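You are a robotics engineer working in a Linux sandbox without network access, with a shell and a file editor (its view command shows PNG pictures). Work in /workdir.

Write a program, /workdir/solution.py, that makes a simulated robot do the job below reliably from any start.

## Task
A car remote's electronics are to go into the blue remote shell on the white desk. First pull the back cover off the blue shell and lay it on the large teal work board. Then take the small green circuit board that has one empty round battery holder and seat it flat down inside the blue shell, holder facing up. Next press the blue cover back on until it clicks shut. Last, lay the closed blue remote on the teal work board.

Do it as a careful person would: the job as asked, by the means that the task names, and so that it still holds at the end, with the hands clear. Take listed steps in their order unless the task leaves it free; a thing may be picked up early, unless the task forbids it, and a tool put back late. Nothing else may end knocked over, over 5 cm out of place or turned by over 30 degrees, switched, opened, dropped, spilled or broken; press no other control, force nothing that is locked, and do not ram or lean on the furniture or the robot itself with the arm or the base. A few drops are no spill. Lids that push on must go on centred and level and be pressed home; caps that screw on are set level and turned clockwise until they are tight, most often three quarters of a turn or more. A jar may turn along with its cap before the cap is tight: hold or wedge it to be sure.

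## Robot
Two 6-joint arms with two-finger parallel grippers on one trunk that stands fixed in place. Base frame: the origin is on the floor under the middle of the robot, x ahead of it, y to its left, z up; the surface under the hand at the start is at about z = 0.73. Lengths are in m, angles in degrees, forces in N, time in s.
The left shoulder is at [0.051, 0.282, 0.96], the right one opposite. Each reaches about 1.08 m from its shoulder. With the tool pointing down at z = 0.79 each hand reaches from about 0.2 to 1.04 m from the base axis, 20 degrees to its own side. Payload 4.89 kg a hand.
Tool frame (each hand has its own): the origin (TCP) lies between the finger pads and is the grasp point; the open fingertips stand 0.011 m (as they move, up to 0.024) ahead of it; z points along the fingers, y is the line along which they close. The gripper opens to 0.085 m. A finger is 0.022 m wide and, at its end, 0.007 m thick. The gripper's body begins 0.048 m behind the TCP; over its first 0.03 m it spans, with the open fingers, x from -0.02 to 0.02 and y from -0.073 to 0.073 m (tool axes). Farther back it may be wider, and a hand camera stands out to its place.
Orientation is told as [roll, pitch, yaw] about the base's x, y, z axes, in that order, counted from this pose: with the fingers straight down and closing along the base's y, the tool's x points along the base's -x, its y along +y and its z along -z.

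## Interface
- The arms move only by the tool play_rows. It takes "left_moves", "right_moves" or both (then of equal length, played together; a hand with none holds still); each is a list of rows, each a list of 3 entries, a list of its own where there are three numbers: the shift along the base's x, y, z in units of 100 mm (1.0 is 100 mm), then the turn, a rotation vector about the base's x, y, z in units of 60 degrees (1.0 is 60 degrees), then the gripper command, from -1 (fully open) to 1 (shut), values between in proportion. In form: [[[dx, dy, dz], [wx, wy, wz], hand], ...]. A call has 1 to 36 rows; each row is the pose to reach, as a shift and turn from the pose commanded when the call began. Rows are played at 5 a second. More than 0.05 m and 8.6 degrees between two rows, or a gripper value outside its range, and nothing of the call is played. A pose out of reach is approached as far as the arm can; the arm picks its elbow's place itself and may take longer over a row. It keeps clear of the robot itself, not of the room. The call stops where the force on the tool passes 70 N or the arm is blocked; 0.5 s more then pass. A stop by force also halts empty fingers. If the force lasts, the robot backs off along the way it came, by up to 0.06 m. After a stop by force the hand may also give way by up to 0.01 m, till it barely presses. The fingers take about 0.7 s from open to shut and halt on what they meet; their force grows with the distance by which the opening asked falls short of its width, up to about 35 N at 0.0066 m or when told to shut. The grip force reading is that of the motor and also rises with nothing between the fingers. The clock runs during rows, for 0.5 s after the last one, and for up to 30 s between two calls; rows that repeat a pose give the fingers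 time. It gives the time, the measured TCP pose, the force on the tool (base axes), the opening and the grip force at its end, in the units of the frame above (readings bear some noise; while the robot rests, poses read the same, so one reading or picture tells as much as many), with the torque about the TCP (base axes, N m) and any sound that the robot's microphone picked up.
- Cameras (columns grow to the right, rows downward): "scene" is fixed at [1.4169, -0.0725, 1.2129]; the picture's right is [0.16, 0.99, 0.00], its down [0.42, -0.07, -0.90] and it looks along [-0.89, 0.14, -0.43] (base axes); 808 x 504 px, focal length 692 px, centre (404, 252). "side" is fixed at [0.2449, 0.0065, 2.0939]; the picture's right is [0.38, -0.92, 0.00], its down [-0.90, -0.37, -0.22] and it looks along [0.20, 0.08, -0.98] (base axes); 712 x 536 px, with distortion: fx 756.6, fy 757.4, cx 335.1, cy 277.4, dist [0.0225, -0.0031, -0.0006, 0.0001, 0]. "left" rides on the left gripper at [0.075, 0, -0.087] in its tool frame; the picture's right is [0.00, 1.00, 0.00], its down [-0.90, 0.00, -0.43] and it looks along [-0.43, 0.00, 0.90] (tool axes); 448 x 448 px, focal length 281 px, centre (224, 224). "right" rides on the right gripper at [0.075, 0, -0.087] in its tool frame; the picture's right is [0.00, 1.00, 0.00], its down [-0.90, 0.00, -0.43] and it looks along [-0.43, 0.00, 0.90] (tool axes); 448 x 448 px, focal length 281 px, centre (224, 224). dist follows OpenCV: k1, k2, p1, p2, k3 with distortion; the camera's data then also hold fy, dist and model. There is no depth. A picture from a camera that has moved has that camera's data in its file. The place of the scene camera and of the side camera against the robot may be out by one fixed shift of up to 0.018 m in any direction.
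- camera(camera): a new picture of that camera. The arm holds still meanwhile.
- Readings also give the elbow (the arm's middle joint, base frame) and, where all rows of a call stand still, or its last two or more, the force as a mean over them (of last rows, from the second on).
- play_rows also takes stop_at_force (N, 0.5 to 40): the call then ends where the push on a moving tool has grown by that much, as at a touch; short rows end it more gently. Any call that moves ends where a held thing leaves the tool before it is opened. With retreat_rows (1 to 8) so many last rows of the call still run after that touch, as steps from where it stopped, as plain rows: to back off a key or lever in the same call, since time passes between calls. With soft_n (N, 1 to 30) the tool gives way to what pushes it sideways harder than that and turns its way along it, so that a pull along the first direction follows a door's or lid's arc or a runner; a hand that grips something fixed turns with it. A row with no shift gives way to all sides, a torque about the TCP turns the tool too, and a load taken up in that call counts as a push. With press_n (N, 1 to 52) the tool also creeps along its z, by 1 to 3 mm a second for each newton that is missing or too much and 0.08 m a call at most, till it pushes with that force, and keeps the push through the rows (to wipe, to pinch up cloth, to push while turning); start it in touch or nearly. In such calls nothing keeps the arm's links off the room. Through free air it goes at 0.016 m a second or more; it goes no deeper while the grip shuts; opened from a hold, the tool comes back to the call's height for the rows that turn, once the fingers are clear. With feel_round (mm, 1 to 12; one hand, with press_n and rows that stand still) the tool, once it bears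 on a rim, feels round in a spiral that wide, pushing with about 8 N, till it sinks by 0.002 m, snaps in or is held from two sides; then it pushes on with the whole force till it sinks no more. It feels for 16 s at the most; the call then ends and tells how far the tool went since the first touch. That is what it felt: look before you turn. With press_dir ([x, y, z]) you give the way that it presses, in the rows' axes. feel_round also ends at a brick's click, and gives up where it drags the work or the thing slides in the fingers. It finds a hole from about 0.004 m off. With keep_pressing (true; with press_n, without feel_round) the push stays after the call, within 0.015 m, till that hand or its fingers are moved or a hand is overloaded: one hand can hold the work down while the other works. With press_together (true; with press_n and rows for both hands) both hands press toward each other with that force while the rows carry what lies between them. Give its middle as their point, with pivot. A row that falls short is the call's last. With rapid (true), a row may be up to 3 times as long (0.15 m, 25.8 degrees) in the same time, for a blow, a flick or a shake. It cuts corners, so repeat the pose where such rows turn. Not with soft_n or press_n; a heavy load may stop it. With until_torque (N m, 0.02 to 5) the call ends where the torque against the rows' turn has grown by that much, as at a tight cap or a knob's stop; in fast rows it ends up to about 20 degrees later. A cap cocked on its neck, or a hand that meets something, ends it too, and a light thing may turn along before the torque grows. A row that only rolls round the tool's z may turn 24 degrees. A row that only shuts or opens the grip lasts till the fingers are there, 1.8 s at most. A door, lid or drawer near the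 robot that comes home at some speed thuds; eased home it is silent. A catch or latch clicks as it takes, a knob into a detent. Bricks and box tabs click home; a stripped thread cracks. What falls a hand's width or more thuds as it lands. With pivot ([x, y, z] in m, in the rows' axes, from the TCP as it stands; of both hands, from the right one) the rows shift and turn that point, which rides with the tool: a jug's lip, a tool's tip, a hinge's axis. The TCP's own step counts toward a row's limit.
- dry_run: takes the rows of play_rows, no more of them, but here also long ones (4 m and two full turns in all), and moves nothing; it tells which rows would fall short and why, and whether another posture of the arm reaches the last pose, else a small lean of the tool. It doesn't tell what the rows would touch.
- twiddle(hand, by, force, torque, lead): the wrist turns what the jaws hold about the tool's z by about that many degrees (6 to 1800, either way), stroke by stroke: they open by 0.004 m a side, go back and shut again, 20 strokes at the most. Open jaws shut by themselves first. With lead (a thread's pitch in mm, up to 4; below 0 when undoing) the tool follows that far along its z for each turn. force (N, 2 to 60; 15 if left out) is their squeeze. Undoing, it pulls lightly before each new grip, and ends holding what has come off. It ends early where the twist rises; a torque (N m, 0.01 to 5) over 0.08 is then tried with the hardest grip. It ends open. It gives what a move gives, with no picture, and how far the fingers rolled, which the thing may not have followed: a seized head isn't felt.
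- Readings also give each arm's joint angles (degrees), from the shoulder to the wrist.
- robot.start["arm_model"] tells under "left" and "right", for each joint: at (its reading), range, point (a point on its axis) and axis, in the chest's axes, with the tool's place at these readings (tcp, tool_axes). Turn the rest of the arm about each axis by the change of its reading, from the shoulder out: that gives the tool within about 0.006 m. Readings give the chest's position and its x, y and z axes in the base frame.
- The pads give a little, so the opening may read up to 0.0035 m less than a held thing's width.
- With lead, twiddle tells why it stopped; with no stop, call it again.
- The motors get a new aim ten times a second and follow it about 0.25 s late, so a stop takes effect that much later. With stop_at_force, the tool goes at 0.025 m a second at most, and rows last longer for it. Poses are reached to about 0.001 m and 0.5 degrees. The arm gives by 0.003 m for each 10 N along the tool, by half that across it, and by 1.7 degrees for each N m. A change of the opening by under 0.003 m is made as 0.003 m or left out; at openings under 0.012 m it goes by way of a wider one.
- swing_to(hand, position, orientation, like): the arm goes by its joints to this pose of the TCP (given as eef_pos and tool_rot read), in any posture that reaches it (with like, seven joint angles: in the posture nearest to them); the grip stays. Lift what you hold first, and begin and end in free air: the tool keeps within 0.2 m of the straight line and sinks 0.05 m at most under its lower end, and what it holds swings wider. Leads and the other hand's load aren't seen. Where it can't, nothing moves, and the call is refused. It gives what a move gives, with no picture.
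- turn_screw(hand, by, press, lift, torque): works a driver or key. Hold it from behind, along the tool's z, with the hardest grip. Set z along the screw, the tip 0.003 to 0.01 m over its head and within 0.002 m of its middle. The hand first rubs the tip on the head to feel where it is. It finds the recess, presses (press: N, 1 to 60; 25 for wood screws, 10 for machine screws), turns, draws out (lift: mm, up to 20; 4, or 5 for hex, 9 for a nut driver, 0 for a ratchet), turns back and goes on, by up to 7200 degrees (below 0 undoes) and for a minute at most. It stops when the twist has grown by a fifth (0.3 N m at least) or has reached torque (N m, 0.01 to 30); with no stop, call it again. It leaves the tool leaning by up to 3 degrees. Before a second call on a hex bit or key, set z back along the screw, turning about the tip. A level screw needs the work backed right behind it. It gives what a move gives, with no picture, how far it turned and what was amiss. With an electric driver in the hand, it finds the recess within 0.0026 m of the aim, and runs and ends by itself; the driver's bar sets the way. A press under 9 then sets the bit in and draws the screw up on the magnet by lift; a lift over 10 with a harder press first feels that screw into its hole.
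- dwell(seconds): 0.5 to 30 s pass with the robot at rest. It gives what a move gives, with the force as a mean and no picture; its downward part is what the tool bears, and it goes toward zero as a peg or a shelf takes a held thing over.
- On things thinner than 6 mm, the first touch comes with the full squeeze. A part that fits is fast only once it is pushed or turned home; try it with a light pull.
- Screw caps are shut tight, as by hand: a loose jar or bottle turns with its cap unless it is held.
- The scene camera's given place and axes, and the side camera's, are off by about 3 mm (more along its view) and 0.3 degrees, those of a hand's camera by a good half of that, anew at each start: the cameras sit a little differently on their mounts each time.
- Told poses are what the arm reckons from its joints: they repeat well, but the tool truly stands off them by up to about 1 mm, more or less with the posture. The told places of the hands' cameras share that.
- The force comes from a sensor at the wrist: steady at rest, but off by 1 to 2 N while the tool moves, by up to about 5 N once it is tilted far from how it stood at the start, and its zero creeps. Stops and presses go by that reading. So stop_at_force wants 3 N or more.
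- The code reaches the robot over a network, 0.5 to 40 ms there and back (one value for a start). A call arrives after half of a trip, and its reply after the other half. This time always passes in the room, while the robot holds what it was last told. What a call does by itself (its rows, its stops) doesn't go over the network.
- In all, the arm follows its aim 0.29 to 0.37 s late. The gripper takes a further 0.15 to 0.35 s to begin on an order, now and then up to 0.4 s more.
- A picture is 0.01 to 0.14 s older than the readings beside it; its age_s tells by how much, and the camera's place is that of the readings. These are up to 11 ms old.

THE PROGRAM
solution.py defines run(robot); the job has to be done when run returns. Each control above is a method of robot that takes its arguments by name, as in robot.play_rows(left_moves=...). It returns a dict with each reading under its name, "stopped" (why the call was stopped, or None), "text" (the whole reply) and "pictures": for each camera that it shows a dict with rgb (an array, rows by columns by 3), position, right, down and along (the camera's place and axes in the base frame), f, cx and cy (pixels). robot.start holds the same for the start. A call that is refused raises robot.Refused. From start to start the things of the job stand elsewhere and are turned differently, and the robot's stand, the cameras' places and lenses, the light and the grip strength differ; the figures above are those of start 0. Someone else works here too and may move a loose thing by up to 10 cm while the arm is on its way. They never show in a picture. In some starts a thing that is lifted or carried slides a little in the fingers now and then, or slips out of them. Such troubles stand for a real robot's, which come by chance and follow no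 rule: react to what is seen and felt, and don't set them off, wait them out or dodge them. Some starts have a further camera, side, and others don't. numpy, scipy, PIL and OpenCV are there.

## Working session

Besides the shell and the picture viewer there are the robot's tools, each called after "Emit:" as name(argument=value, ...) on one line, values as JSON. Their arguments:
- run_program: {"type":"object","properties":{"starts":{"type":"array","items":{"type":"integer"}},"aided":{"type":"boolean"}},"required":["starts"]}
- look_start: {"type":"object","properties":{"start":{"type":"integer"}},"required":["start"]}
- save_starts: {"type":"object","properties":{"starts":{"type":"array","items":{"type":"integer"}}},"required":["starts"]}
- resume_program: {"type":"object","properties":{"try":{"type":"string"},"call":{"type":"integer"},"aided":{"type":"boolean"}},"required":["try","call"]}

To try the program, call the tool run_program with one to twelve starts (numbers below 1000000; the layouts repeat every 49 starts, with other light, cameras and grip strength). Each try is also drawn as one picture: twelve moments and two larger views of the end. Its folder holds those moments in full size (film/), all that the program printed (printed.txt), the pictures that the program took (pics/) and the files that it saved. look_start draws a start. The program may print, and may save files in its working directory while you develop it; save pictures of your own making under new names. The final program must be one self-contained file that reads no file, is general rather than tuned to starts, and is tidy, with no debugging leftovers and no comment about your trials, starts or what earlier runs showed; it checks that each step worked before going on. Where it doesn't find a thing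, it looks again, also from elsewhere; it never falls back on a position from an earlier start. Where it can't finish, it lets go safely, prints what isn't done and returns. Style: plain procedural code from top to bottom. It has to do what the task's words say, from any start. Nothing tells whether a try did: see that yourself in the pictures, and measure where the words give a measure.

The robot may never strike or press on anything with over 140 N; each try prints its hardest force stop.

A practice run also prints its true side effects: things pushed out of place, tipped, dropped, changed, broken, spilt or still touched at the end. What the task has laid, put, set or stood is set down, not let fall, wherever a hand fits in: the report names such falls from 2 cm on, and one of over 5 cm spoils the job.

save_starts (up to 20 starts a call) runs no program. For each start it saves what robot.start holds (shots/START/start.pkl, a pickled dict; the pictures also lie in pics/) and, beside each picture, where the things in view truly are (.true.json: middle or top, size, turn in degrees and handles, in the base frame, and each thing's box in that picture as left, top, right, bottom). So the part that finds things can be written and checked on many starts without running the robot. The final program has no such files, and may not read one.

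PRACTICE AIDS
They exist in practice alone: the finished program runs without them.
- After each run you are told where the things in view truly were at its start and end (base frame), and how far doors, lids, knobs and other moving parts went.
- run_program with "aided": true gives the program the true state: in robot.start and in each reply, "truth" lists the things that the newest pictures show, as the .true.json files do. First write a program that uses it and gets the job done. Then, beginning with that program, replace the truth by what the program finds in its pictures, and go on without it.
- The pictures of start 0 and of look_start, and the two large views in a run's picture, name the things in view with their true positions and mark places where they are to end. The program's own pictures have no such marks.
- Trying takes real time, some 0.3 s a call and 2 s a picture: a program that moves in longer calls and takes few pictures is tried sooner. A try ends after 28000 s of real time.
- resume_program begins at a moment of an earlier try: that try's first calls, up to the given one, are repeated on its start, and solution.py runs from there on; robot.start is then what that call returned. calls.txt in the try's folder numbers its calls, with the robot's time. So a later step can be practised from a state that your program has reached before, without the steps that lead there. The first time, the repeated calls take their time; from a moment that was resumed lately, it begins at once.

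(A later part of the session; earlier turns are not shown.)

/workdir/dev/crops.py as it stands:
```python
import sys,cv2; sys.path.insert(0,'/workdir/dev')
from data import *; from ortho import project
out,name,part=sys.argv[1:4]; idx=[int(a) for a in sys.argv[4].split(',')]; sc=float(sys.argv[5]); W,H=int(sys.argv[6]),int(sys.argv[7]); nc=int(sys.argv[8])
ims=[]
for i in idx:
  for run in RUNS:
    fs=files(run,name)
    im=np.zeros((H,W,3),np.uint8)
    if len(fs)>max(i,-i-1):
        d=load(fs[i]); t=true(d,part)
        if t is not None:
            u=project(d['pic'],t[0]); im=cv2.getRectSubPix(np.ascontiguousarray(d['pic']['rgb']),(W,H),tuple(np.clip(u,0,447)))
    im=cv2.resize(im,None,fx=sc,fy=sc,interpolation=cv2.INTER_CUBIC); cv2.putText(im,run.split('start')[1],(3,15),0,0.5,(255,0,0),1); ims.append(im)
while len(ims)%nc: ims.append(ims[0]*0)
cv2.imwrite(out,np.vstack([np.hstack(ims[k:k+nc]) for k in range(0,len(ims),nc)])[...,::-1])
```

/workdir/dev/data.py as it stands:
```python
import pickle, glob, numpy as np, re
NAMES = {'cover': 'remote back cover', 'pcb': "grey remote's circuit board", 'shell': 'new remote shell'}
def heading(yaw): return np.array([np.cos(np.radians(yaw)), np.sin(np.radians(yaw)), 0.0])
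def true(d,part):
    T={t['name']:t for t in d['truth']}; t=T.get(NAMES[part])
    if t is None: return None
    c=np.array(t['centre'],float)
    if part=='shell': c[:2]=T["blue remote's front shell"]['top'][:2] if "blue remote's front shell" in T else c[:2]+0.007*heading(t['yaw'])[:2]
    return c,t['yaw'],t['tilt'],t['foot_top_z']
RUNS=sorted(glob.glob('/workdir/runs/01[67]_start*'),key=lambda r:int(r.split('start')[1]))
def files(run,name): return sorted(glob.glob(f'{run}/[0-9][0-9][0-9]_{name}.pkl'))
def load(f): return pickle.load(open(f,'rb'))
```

```bash
cd /workdir; sed 's/array//g' runs/019_start0/printed.txt; python3 dev/crops.py dev/v.png cover cover -5,-4 1.5 170 210 6
```

```text
0 0 0 [ 0.  -0.1 -3.2] (([ 0.579, -0.09 ,  0.743]), 179.0, 0) (([ 0.579, -0.09 ,  0.735]), 179.0, 0)
-3 0 0 [-3.3  0.3 -3.4] (([ 0.576, -0.089,  0.743]), 179.0, 0) (([ 0.579, -0.09 ,  0.735]), 179.0, 0)
-2.5 0 0 [-2.4  0.  -2.3] (([ 0.577, -0.09 ,  0.744]), 179.0, 0) (([ 0.577, -0.089,  0.735]), 179.0, 0)
-2 0 0 [-2.3  0.  -2.4] (([ 0.577, -0.09 ,  0.744]), 179.0, 0) (([ 0.577, -0.089,  0.735]), 179.0, 0)
-1.5 0 0 [-1.4 -0.3 -2.6] (([ 0.578, -0.09 ,  0.744]), 179.0, 1) (([ 0.578, -0.09 ,  0.735]), -179.0, 0)
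-1 0 0 [-0.6  0.4 -2.4] (([ 0.579, -0.089,  0.744]), 179.0, 0) (([ 0.579, -0.089,  0.735]), -179.0, 0)
1 0 0 [ 1.2 -0.9 -2.3] (([ 0.581, -0.091,  0.744]), 179.0, 0) (([ 0.579, -0.089,  0.735]), -179.0, 0)
1.5 0 0 [ 1.7  0.2 -2.4] (([ 0.581, -0.09 ,  0.744]), 179.0, 0) (([ 0.579, -0.089,  0.735]), -179.0, 0)
2 0 0 [ 2.  -0.2 -2.6] (([ 0.582, -0.09 ,  0.744]), 179.0, 1) (([ 0.579, -0.089,  0.735]), -179.0, 0)
2.5 0 0 [ 2.4 -0.2 -2.6] (([ 0.582, -0.09 ,  0.744]), 179.0, 0) (([ 0.579, -0.089,  0.735]), -179.0, 0)
3 0 0 [ 3.3  0.2 -2.2] (([ 0.583, -0.09 ,  0.744]), 179.0, 0) (([ 0.579, -0.089,  0.735]), -179.0, 0)
0 -3 0 [ 0.7 -2.5 -2.5] (([ 0.58 , -0.092,  0.744]), 179.0, 0) (([ 0.579, -0.089,  0.735]), -179.0, 0)
0 -2.5 0 [-0.2 -3.2 -0.8] (([ 0.579, -0.093,  0.746]), 179.0, 0) (([ 0.579, -0.089,  0.735]), -179.0, 1)
0 -2 0 [ 0.1 -1.2 -2.4] (([ 0.58 , -0.091,  0.744]), 179.0, 0) (([ 0.579, -0.091,  0.735]), -177.0, 0)
0 -1.5 0 [ 0.2 -2.4 -2.3] (([ 0.58 , -0.092,  0.744]), 179.0, 0) (([ 0.579, -0.092,  0.734]), -177.0, 0)
0 -1 0 [ 0.5 -1.1 -2.5] (([ 0.58 , -0.091,  0.744]), 179.0, 0) (([ 0.58 , -0.091,  0.735]), -177.0, 0)
0 1 0 [ 0.   0.4 -2.9] (([ 0.579, -0.089,  0.744]), 179.0, 1) (([ 0.58 , -0.09 ,  0.734]), -174.0, 1)
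0 1.5 0 [ 0.1  1.5 -2.8] (([ 0.58 , -0.088,  0.744]), 179.0, 1) (([ 0.579, -0.088,  0.735]), -175.0, 1)
0 2 0 [-0.1  1.6 -2.8] (([ 0.579, -0.088,  0.744]), 179.0, 0) (([ 0.579, -0.088,  0.735]), -175.0, 1)
0 2.5 0 [ 0.3  2.6 -2.7] (([ 0.58 , -0.087,  0.744]), 179.0, 1) (([ 0.58 , -0.087,  0.735]), -175.0, 1)
0 3 0 [-0.1  3.  -2.6] (([ 0.579, -0.087,  0.744]), 179.0, 1) (([ 0.579, -0.086,  0.735]), -174.0, 1)
0 0 -12 [ 0.9  2.  -2.5] (([ 0.58 , -0.09 ,  0.744]), 167.0, 0) (([ 0.579, -0.086,  0.734]), -174.0, 1)
0 0 -8 [ 0.   0.6 -2.5] (([ 0.579, -0.09 ,  0.744]), 172.0, 1) (([ 0.579, -0.086,  0.735]), -174.0, 0)
0 0 -5 [ 0.1  1.4 -2.6] (([ 0.58 , -0.089,  0.744]), 174.0, 0) (([ 0.579, -0.086,  0.735]), -174.0, 1)
0 0 -3 [ 0.2  0.3 -2.8] (([ 0.58 , -0.09 ,  0.744]), 176.0, 0) (([ 0.579, -0.086,  0.735]), -174.0, 1)
0 0 3 [-0.8 -0.6 -2.7] (([ 0.579, -0.09 ,  0.744]), -178.0, 0) (([ 0.579, -0.086,  0.735]), -174.0, 0)
0 0 5 [-0.5 -0.4 -2.8] (([ 0.579, -0.089,  0.744]), -176.0, 1) (([ 0.579, -0.086,  0.735]), -174.0, 1)
0 0 8 [ 0.3 -2.  -2.6] (([ 0.58 , -0.09 ,  0.744]), -173.0, 0) (([ 0.579, -0.086,  0.735]), -174.0, 1)
0 0 12 [-0.7 -1.8 -2.6] (([ 0.579, -0.09 ,  0.744]), -169.0, 0) (([ 0.579, -0.086,  0.735]), -174.0, 2)
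0 0 0 [ 0.1 -0.1 -2.9] (([ 0.58 , -0.09 ,  0.744]), 179.0, 0) (([ 0.579, -0.086,  0.734]), -174.0, 1)
```

View /workdir/dev/v.png

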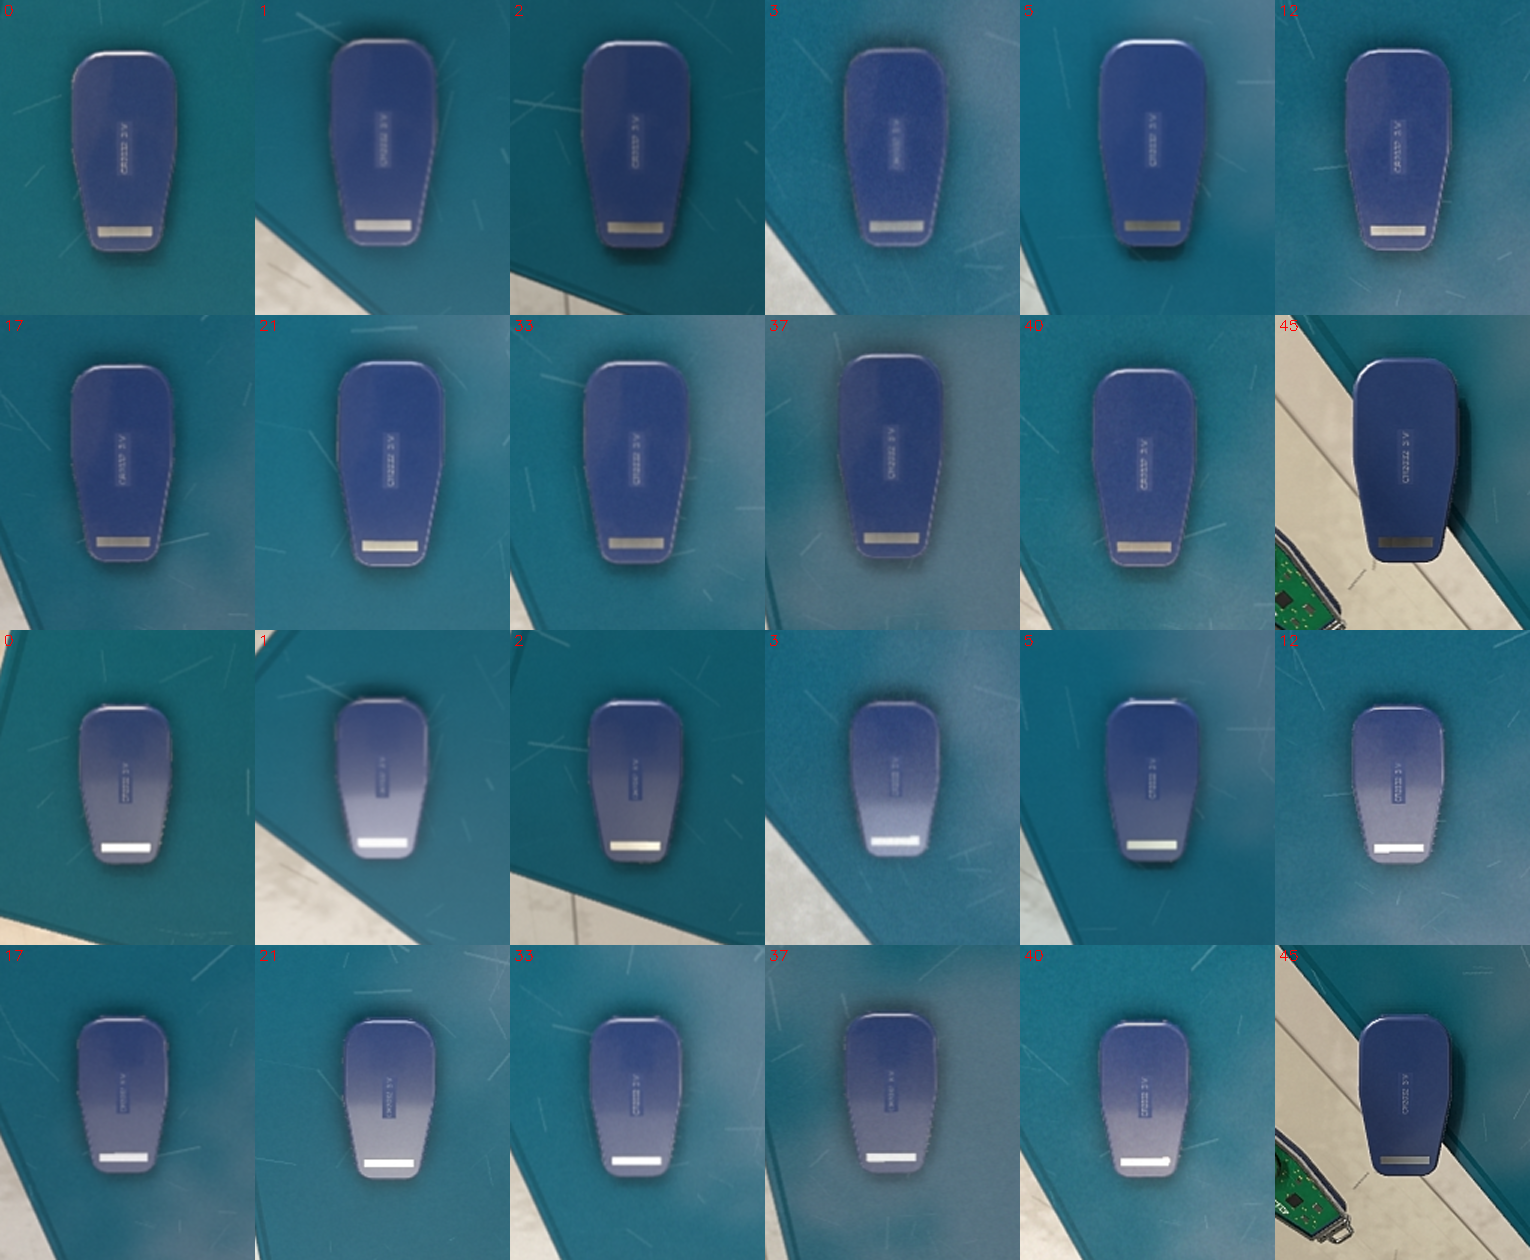

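```bash
cd /workdir; ls; ls dev; cat dev/collect.py
```

```text
dev
pics
runs
shots
solution.py
start0
base.py
collect.py
crops.py
data.py
kin.py
lib.py
m_right.png
m_side.png
mont.py
ortho.py
pm.py
summ.py
t_cover.py
t_cover2.py
v.png
v2.png
import numpy as np, cv2, pickle
from scipy.spatial.transform import Rotation
DOWN = np.diag([-1.0, 1.0, -1.0])
S = {}
def axes(yaw, pitch=0.0, roll=0.0):
    return Rotation.from_euler('xyz', [roll, pitch, yaw], degrees=True).as_matrix() @ DOWN
def wrap(a): return (a + 180.0) % 360.0 - 180.0
def heading(yaw): return np.array([np.cos(np.radians(yaw)), np.sin(np.radians(yaw)), 0.0])
def tcp(h): return np.array(S['r'][h + '_eef_pos'])
def angles(h):
    roll, pitch, yaw = S['r'][h + '_tool_rot']
    return np.array([S['yaw'][h] + wrap(yaw - S['yaw'][h]), pitch, roll])
def width(h): return S['r'][h + '_gripper_width']
def play(h, rows, **kw):
    S['r'] = S['robot'].play_rows(**{h + '_moves': rows}, **kw)
    S['yaw'][h] = angles(h)[0]
    S['heard'] += [l for l in S['r']['text'].split('\n') if l.startswith('heard')]
    if S['r']['stopped'] and 'changed by as much' not in S['r']['stopped']: print('   STOP', h, S['r']['stopped'][:200], tcp(h))
    return S['r']
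def move(h, p=None, yaw=None, pitch=None, step=0.04, rest=2, **kw):
    while True:
        p0, a0 = tcp(h), angles(h)
        dp = np.zeros(3) if p is None else np.array(p) - p0
        da = np.zeros(3) if yaw is None else np.array([yaw, pitch or 0.0, 0.0]) - a0
        n = int(max(1, np.ceil(np.linalg.norm(dp) / step), np.ceil(np.linalg.norm(da) / 8.0)))
        m = min(n, 20 if np.linalg.norm(da) > 160 else 36 - rest)
        rows = []
        for k in list(range(1, m + 1)) + [m] * (rest if m == n else 0):
            turn = Rotation.from_matrix(axes(*(a0 + da * k / n)) @ axes(*a0).T).as_rotvec(degrees=True)
            rows.append([(dp * k / n * 10).tolist(), (turn / 60).tolist(), S['grip'][h]])
        r = play(h, rows, **kw)
        if m == n or r['stopped']: return r
def grip(h, w):
    S['grip'][h] = float(np.clip(1 - 2 * w / 0.085, -1, 1))
    return play(h, [[[0, 0, 0], [0, 0, 0], S['grip'][h]]] * 5)
def tip(w): return np.interp(w, [0, 0.02, 0.032, 0.04, 0.05, 0.06, 0.085], [0.0239, 0.0241, 0.0233, 0.0223, 0.0205, 0.0187, 0.0108])
def touch(h, d): return move(h, tcp(h) - [0, 0, d], step=0.001, rest=0, stop_at_force=3)
def yaw_in(h, p, yaw):
    side = 1 if h == 'left' else -1
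    dx, dy = p[0] - 0.06, p[1] - side * 0.42
    mid = np.degrees(np.arctan2(dy, dx) + side * np.arcsin(0.134 / np.hypot(dx, dy)))
    return mid + np.clip(wrap(yaw - mid), -170, 170)
def snap(cam, name):
    r = S['robot'].camera(camera=cam)
    S['truth'] = {t['name']: t for t in r['truth']}
    S['n'] += 1
    pickle.dump({'pic': r['pictures'][cam], 'hand': cam, 'r': {k: v for k, v in S['r'].items() if k not in ('pictures', 'truth')}, 'truth': r['truth']}, open('%03d_%s.pkl' % (S['n'], name), 'wb'))
NAMES = {'cover': 'remote back cover', 'pcb': "grey remote's circuit board", 'shell': 'new remote shell'}
def true(part, live=False):
    T = {t['name']: t for t in S['r']['truth']} if live else S['truth']
    t = T.get(NAMES[part])
    if t is None: return None
    c = np.array(t['centre'])
    if part == 'shell':
        c[:2] = T["blue remote's front shell"]['top'][:2] if "blue remote's front shell" in T else c[:2] + 0.007 * heading(t['yaw'])[:2]
    return c, t['yaw'], t['tilt'], t['foot_top_z']
def say(tag, h, *parts):
    r = S['r']
    print('%6.1f %s %s' % (r['time_s'], tag, h[0]), r[h + '_eef_pos'], r[h + '_tool_rot'], 'F', r.get(h + '_mean force', r[h + '_contact_force']), 'w', width(h), r[h + '_finger_force'], S['heard'], *[(p, true(p, True)) for p in parts])
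    S['heard'] = []
def view(h, c, yaw, ahead, side, z):
    yaw = yaw_in(h, c, yaw)
    p = c + (0.075 - ahead) * heading(yaw) + side * heading(yaw + 90); p[2] = z
    move(h, p, yaw)
def ring(h, part, name, base, z):
    c, y = true(part)[:2]
    y0 = yaw_in(h, c, y + base)
    for yaw in sorted(yaw_in(h, c, y0 + d) for d in (90, 180, -90)) + [y0]:
        for ahead, side in [(0.03, 0), (0.08, 0)] + ([(0.04, 0.05), (0.04, -0.05)] if yaw == y0 else []):
            view(h, c, yaw, ahead, side, z); snap(h, name)
def park(h):
    p = tcp(h); p[2] = max(p[2], 0.86); move(h, p, rest=0)
    move(h, [0.52, 0.22 if h == 'left' else -0.32, 0.98], 0.0, rest=0)
def take_cover(name):
    L = 'left'
    for i in range(3):
        c, y, _, ft = true('cover'); g = c + 0.010 * heading(y); g[2] = ft[1] + 0.045
        move(L, g, yaw_in(L, g, y - 180)); snap(L, name)
        if np.abs(true('cover')[0] - c).max() < 0.002: break
        print('MOVED cover', c, true('cover'))
    grip(L, 0.0)
    move(L, [c[0], c[1], ft[1] + 0.029]); touch(L, 0.01); say('cover top', L, 'cover')
    top = tcp(L)[2] - tip(0)
    move(L, [g[0], g[1], top + 0.028], rest=0); grip(L, 0.055)
    move(L, [g[0], g[1], top - 0.0055 + tip(0.04)], step=0.005); snap(L, name + '_open')
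    grip(L, 0.0); say('cover gripped', L, 'cover'); snap(L, name + '_gripped')
    return top
def board_spot(near, avoid=None):
    T = S['all']; b = T['work board']; best = None
    for x in np.arange(0.42, 0.78, 0.01):
        for y in np.arange(-0.1, 0.4, 0.01):
            d = np.array([x, y, 0]) - b['centre']
            room = min(0.23 - abs(d @ heading(b['yaw'])), 0.175 - abs(d @ heading(b['yaw'] + 90)))
            for t in S['bags']:
                room = min(room, -cv2.pointPolygonTest(cv2.convexHull(np.float32(t['corners'])[:, :2].copy()), (x, y), True) - (0.04 if t['top_z'] > 0.76 else 0))
            sc = min(room, 0.065) * 10 - np.hypot(x - near[0], y - near[1])
            if best is None or sc > best[0]: best = (sc, x, y, room)
    return np.array([best[1], best[2], 0.742])
def run(robot):
    np.set_printoptions(precision=4, suppress=True)
    L, R = 'left', 'right'
    S.update(robot=robot, r=robot.start, n=0, yaw={L: 0.0, R: 0.0}, grip={L: -1.0, R: -1.0}, heard=[])
    S['all'] = {t['name']: t for t in robot.start['truth']}
    move(L, [0.55, 0.30, 1.03], 0.0, rest=0)
    move(R, [0.62, -0.15, 1.0], 0.0, 15); snap(R, 'survey'); S['all'].update(S['truth'])
    move(R, [0.62, -0.15, 1.0], 90, 15); snap(R, 'survey'); S['all'].update(S['truth'])
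    park(R)
    move(L, [0.60, 0.10, 1.0], 0.0, 15); snap(L, 'survey'); S['all'].update(S['truth'])
    S['bags'] = [t for t in S['r']['truth'] + robot.start['truth'] if 'corners' in t]
    move(L, [0.60, -0.05, 1.0], 0.0, 15); snap(L, 'survey'); S['all'].update(S['truth'])
    c, y = true('cover')[:2]
    view(L, c, y - 180, 0.05, 0, 0.86); snap(L, 'remote_high')
    ring(L, 'cover', 'remote', -180, 0.795)
    top = take_cover('remote')
    c, y = true('cover')[:2]; home = (c.copy(), y)
    az = -55.0; u = heading(az)
    M = c - 0.010 * u; M[2] = tcp(L)[2] + 0.04
    move(L, tcp(L) + [0, 0, 0.04], step=0.01, rest=0); move(L, M, az); snap(L, 'remote_held'); say('up', L, 'cover', 'shell')
    A = axes(az, 65); corner = 0.0223 * A[:, 2] + 0.011 * A[:, 0]
    bottom = top - 0.0157 + 0.04
    rng = np.random.default_rng(int(abs(robot.start['left_eef_pos'][0]) * 1e4)); ez, ex = rng.choice([-0.0015, 0, 0.0015]), rng.choice([-0.003, 0, 0.003]); print('offsets', ez, ex)
    g = np.array([M[0], M[1], bottom + 0.005 + ez]) + (0.005 + ex) * u - corner
    grip(R, 0.06)
    move(R, g - 0.09 * A[:, 2] + [0, 0, 0.06], az, 65, rest=0); move(R, g - 0.05 * A[:, 2], az, 65); snap(R, 'remote_lean')
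    move(R, g, az, 65, step=0.01); move(R, g, az, 65); snap(R, 'remote_lean_in'); say('in', R); grip(R, 0.0); say('shell gripped', R, 'shell')
    for k in range(1, 13):
        r = play(L, [[[0, 0, 0.01 * j], [0, 0, 0], 1.0] for j in (1, 2, 3, 3, 3)])
        done = 'pop' in r['text']; say('pull', L)
        if done or r['stopped']: break
    say('pulled', R, 'cover', 'shell')
    if not done: snap(L, 'fail'); snap(R, 'fail'); return
    spot = board_spot(c); print('spot', spot)
    move(L, M + [0, 0, 0.015], rest=0)
    B = spot - 0.01 * heading(0); B[2] = 0.742 + 0.0017 + 0.0223 + 0.015
    v = (B - M) * [1, 1, 0]; v /= np.linalg.norm(v)
    move(L, M + [0, 0, 0.015] + 0.07 * v, step=0.02, rest=0)
    move(L, B, 0.0, step=0.02); snap(L, 'cover_held'); say('over board', L, 'cover'); snap(R, 'shell_lean')
    move(L, B - [0, 0, 0.01], rest=0); touch(L, 0.012); say('cover down', L, 'cover')
    grip(L, 0.055); move(L, B + [0, 0, 0.03]); snap(L, 'cover')
    c, y = true('shell', True)[:2] if true('shell', True) else (M + 0.01 * u, az + 180)
    H = M - 0.011 * u; H[2] = M[2] + 0.03
    move(L, H, az); snap(L, 'shell_in_right')
    H[2] = bottom + 0.0012 + 0.0223
    move(L, H, az, step=0.01); snap(L, 'shell_in_right'); grip(L, 0.0); say('take', L, 'shell')
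    grip(R, 0.06); move(R, g - 0.08 * A[:, 2], az, 65, step=0.02, rest=0)
    move(R, g - 0.09 * A[:, 2] + [0, 0, 0.08], az, 65, rest=0); park(R)
    c, y = home
    P = c + 0.021 * heading(y); P[2] = H[2] - 0.02
    move(L, P, wrap(y - 180), step=0.02); snap(L, 'shell_held')
    move(L, P - [0, 0, 0.015], rest=0); touch(L, 0.012); say('shell down', L, 'shell')
    grip(L, 0.055); move(L, P + [0, 0, 0.03]); snap(L, 'shell'); park(L)
    grip(R, 0.085)
    move(R, [0.62, -0.15, 1.0], 0.0, 15); snap(R, 'survey2')
    c, y = true('shell')[:2]; view(R, c, y, 0.05, 0, 0.86); snap(R, 'shell_high')
    ring(R, 'shell', 'shell', 0, 0.795)
    move(R, [0.62, -0.15, 1.0], 0.0, 15); snap(R, 'survey2')
    c, y = true('pcb')[:2]; view(R, c, y, 0.05, 0, 0.86); snap(R, 'pcb_high')
    ring(R, 'pcb', 'pcb', 0, 0.79)
    for i in range(3):
        c, y, _, ft = true('pcb'); g = c + 0.015 * heading(y); g[2] = 0.785
        move(R, g, yaw_in(R, g, y)); snap(R, 'pcb')
        if np.abs(true('pcb')[0] - c).max() < 0.002: break
    for i in range(3):
        c, y, _, ft = true('pcb'); g = c + 0.015 * heading(y)
        grip(R, 0.028); g[2] = ft[1] + 0.027; move(R, g); move(R, g); touch(R, 0.01); say('pcb face', R, 'pcb')
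        snap(R, 'pcb_open'); grip(R, 0.0); say('pcb gripped', R, 'pcb'); snap(R, 'pcb_gripped'); g = tcp(R)
        if width(R) > 0.02: break
        move(R, g + [0, 0, 0.01])
    move(R, g + [0, 0, 0.025], step=0.005); snap(R, 'pcb_held'); say('pcb up', R, 'pcb')
    c, y = home; yaw = yaw_in(R, c, y)
    P = c + 0.05 * heading(y) + 0.05 * heading(y + 90); P[2] = tcp(R)[2]
    move(R, P, yaw, step=0.02); snap(R, 'pcb_beside'); say('beside', R, 'pcb')
    c, y = true('shell')[:2]; yaw = yaw_in(R, c, y)
    P = c + 0.015 * heading(y); P[2] = 0.7675; move(R, P + [0, 0, 0.01], yaw, step=0.02); move(R, P, yaw); snap(R, 'pcb_over')
    for i in range(2):
        pc, py = true('pcb', True)[:2]; P[:2] = tcp(R)[:2] + (c - pc)[:2]; yaw = angles(R)[0] + wrap(y - py); move(R, P, yaw)
    snap(R, 'pcb_over')
    touch(R, 0.012); say('rim', R, 'pcb', 'shell'); grip(R, 0.033); say('dropped', R, 'pcb', 'shell')
    move(R, P + [0, 0, 0.025]); snap(R, 'filled'); park(R)
    grip(L, 0.085)
    view(L, c, y - 180, 0.05, 0, 0.86); snap(L, 'filled_high')
    ring(L, 'shell', 'filled', -180, 0.795); shell = true('shell')
    view(L, spot, 0, 0.05, 0, 0.87); snap(L, 'cover_high')
    if true('cover') is None: move(L, [0.60, 0.10, 1.0], 0.0, 15); snap(L, 'survey3')
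    ring(L, 'cover', 'cover', -180, 0.825)
    take_cover('cover')
    move(L, tcp(L) + [0, 0, 0.018], step=0.006); snap(L, 'cover_held')
    c, y = shell[:2]; yaw = yaw_in(L, c, y - 180)
    P = c + 0.035 * heading(yaw) + 0.055 * heading(yaw + 90); P[2] = tcp(L)[2]
    move(L, P, yaw, step=0.02); snap(L, 'cover_beside'); say('beside', L, 'cover')
    c, y = true('shell')[:2]; yaw = yaw_in(L, c, y - 180)
    P = c + 0.010 * heading(y); P[2] = 0.770; move(L, P + [0, 0, 0.012], yaw, step=0.02); move(L, P, yaw); snap(L, 'cover_over')
    for i in range(2):
        pc, py = true('cover', True)[:2]; P[:2] = tcp(L)[:2] + (c - pc)[:2]; yaw = angles(L)[0] + wrap(y - py); move(L, P, yaw)
    touch(L, 0.012); say('cover on', L, 'cover', 'shell'); grip(L, 0.055)
    move(L, P + [0, 0, 0.02]); snap(L, 'loose'); grip(L, 0.0)
    move(L, [c[0], c[1], 0.776]); touch(L, 0.012); say('top', L, 'cover')
    for f in range(8, 53, 4):
        r = play(L, [[[0, 0, 0], [0, 0, 0], 1.0]] * 5, press_n=f)
        if 'heard' in r['text']: say('press %d' % f, L)
        if 'snap' in r['text']: break
    play(L, [[[0, 0, 0.03 * k], [0, 0, 0], 1.0] for k in range(1, 13)]); grip(L, 0.085); snap(L, 'closed')
    take_cover('closed')
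    move(L, tcp(L) + [0, 0, 0.03], step=0.006); snap(L, 'remote_held'); say('up', L, 'cover', 'shell')
    B[2] = tcp(L)[2]; move(L, B, 0.0, step=0.02); snap(L, 'remote_held')
    move(L, B - [0, 0, 0.012], rest=0); touch(L, 0.015); say('down', L, 'cover', 'shell'); grip(L, 0.055)
    move(L, B + [0, 0, 0.02]); snap(L, 'final'); park(L)
```

```bash
cd /workdir; cat dev/data.py dev/crops.py dev/ortho.py dev/pm.py; ls runs; ls runs/017_start5 | head -120
```

```text
import pickle, glob, numpy as np, re
NAMES = {'cover': 'remote back cover', 'pcb': "grey remote's circuit board", 'shell': 'new remote shell'}
def heading(yaw): return np.array([np.cos(np.radians(yaw)), np.sin(np.radians(yaw)), 0.0])
def true(d,part):
    T={t['name']:t for t in d['truth']}; t=T.get(NAMES[part])
    if t is None: return None
    c=np.array(t['centre'],float)
    if part=='shell': c[:2]=T["blue remote's front shell"]['top'][:2] if "blue remote's front shell" in T else c[:2]+0.007*heading(t['yaw'])[:2]
    return c,t['yaw'],t['tilt'],t['foot_top_z']
RUNS=sorted(glob.glob('/workdir/runs/01[67]_start*'),key=lambda r:int(r.split('start')[1]))
def files(run,name): return sorted(glob.glob(f'{run}/[0-9][0-9][0-9]_{name}.pkl'))
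def load(f): return pickle.load(open(f,'rb'))
import sys,cv2; sys.path.insert(0,'/workdir/dev')
from data import *; from ortho import project
out,name,part=sys.argv[1:4]; idx=[int(a) for a in sys.argv[4].split(',')]; sc=float(sys.argv[5]); W,H=int(sys.argv[6]),int(sys.argv[7]); nc=int(sys.argv[8])
ims=[]
for i in idx:
  for run in RUNS:
    fs=files(run,name)
    im=np.zeros((H,W,3),np.uint8)
    if len(fs)>max(i,-i-1):
        d=load(fs[i]); t=true(d,part)
        if t is not None:
            u=project(d['pic'],t[0]); im=cv2.getRectSubPix(np.ascontiguousarray(d['pic']['rgb']),(W,H),tuple(np.clip(u,0,447)))
    im=cv2.resize(im,None,fx=sc,fy=sc,interpolation=cv2.INTER_CUBIC); cv2.putText(im,run.split('start')[1],(3,15),0,0.5,(255,0,0),1); ims.append(im)
while len(ims)%nc: ims.append(ims[0]*0)
cv2.imwrite(out,np.vstack([np.hstack(ims[k:k+nc]) for k in range(0,len(ims),nc)])[...,::-1])
import pickle, numpy as np, cv2
def project(pic,P):
    d=np.asarray(P,float)-pic['position']
    z=d@pic['along']
    return np.stack([pic['cx']+pic['f']*(d@pic['right'])/z, pic['cy']+pic['f']*(d@pic['down'])/z],-1)
def ortho(pic,c,z,yaw=0,L=0.11,W=0.06,res=0.0001,grid=True):
    u=(np.arange(int(L/res))-L/res/2)*res; v=-(np.arange(int(W/res))-W/res/2)*res
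    U,V=np.meshgrid(u,v); a=np.radians(yaw)
    P=np.stack([c[0]+U*np.cos(a)-V*np.sin(a),c[1]+U*np.sin(a)+V*np.cos(a),np.full_like(U,z)],-1)
    m=project(pic,P).astype(np.float32)-0.5
    im=cv2.remap(np.ascontiguousarray(pic['rgb']),m[...,0],m[...,1],cv2.INTER_CUBIC)
    if grid:
        st=int(round(0.005/res))
        for i in range(im.shape[1]//2%st,im.shape[1],st):
            for j in range(im.shape[0]//2%st,im.shape[0],st):
                cv2.circle(im,(i,j),2 if (i==im.shape[1]//2 or j==im.shape[0]//2) else 1,(255,0,0),-1)
    return im
def load(f): return pickle.load(open(f,'rb'))['pic']
import pickle, numpy as np, cv2, sys
# pm.py out ncol scale x0,y0,x1,y1 files...
out=sys.argv[1]; nc=int(sys.argv[2]); sc=float(sys.argv[3]); b=[int(a) for a in sys.argv[4].split(',')]
ims=[]
for f in sys.argv[5:]:
    im=pickle.load(open(f,'rb'))['pic']['rgb'] if f.endswith('pkl') else cv2.imread(f)[...,::-1]
    im=np.ascontiguousarray(im[b[1]:b[3],b[0]:b[2]])
    im=cv2.resize(im,None,fx=sc,fy=sc,interpolation=cv2.INTER_CUBIC if sc>1 else cv2.INTER_AREA)
    cv2.putText(im,f.replace('runs/','').replace('/pics','')[-32:],(5,15),0,0.5,(255,0,0),1)
    ims.append(im)
h=max(i.shape[0] for i in ims); w=max(i.shape[1] for i in ims)
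nr=(len(ims)+nc-1)//nc
M=np.zeros((nr*h,nc*w,3),np.uint8)
for k,i in enumerate(ims): M[k//nc*h:k//nc*h+i.shape[0],k%nc*w:k%nc*w+i.shape[1]]=i
cv2.imwrite(out,M[...,::-1])
004_start0
005_start0
006_start0
007_start0
008_start0
009_start0
010_start0
011_start0
012_start0
013_start0
014_start0
015_start0
016_start0
016_start3
017_start1
017_start12
017_start17
017_start2
017_start21
017_start33
017_start37
017_start40
017_start45
017_start5
018_start0
019_start0
001_survey.pkl
002_survey.pkl
003_survey.pkl
004_survey.pkl
005_remote_high.pkl
006_remote.pkl
007_remote.pkl
008_remote.pkl
009_remote.pkl
010_remote.pkl
011_remote.pkl
012_remote.pkl
013_remote.pkl
014_remote.pkl
015_remote.pkl
016_remote.pkl
017_remote_open.pkl
018_remote_gripped.pkl
019_remote_held.pkl
020_remote_lean.pkl
021_remote_lean_in.pkl
022_cover_held.pkl
023_shell_lean.pkl
024_cover.pkl
025_shell_in_right.pkl
026_shell_in_right.pkl
027_shell_held.pkl
028_shell.pkl
029_survey2.pkl
030_shell_high.pkl
031_shell.pkl
032_shell.pkl
033_shell.pkl
034_shell.pkl
035_shell.pkl
036_shell.pkl
037_shell.pkl
038_shell.pkl
039_shell.pkl
040_shell.pkl
041_survey2.pkl
042_pcb_high.pkl
043_pcb.pkl
044_pcb.pkl
045_pcb.pkl
046_pcb.pkl
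047_pcb.pkl
048_pcb.pkl
049_pcb.pkl
050_pcb.pkl
051_pcb.pkl
052_pcb.pkl
053_pcb.pkl
054_pcb_open.pkl
055_pcb_gripped.pkl
056_pcb_held.pkl
057_pcb_beside.pkl
058_pcb_over.pkl
059_pcb_over.pkl
060_filled.pkl
061_filled_high.pkl
062_filled.pkl
063_filled.pkl
064_filled.pkl
065_filled.pkl
066_filled.pkl
067_filled.pkl
068_filled.pkl
069_filled.pkl
070_filled.pkl
071_filled.pkl
072_cover_high.pkl
073_cover.pkl
074_cover.pkl
075_cover.pkl
076_cover.pkl
077_cover.pkl
078_cover.pkl
079_cover.pkl
080_cover.pkl
081_cover.pkl
082_cover.pkl
083_cover.pkl
084_cover_open.pkl
085_cover_gripped.pkl
086_cover_held.pkl
087_cover_beside.pkl
088_cover_over.pkl
089_loose.pkl
090_closed.pkl
091_closed.pkl
092_closed_open.pkl
093_closed_gripped.pkl
094_remote_held.pkl
095_remote_held.pkl
096_final.pkl
calls.txt
film
film.png
pics
printed.txt
solution.py
```

```bash
cd /workdir; python3 dev/pm.py dev/v.png 4 0.9 0,0,448,448 $(for s in 016_start0 017_start1 017_start2 016_start3 017_start5 017_start12 017_start17 017_start21 017_start33 017_start37 017_start40 017_start45; do echo runs/$s/001_survey.pkl; done); python3 dev/crops.py dev/v2.png remote cover 6,10 2 190 150 4
```

```text
(no output)
```

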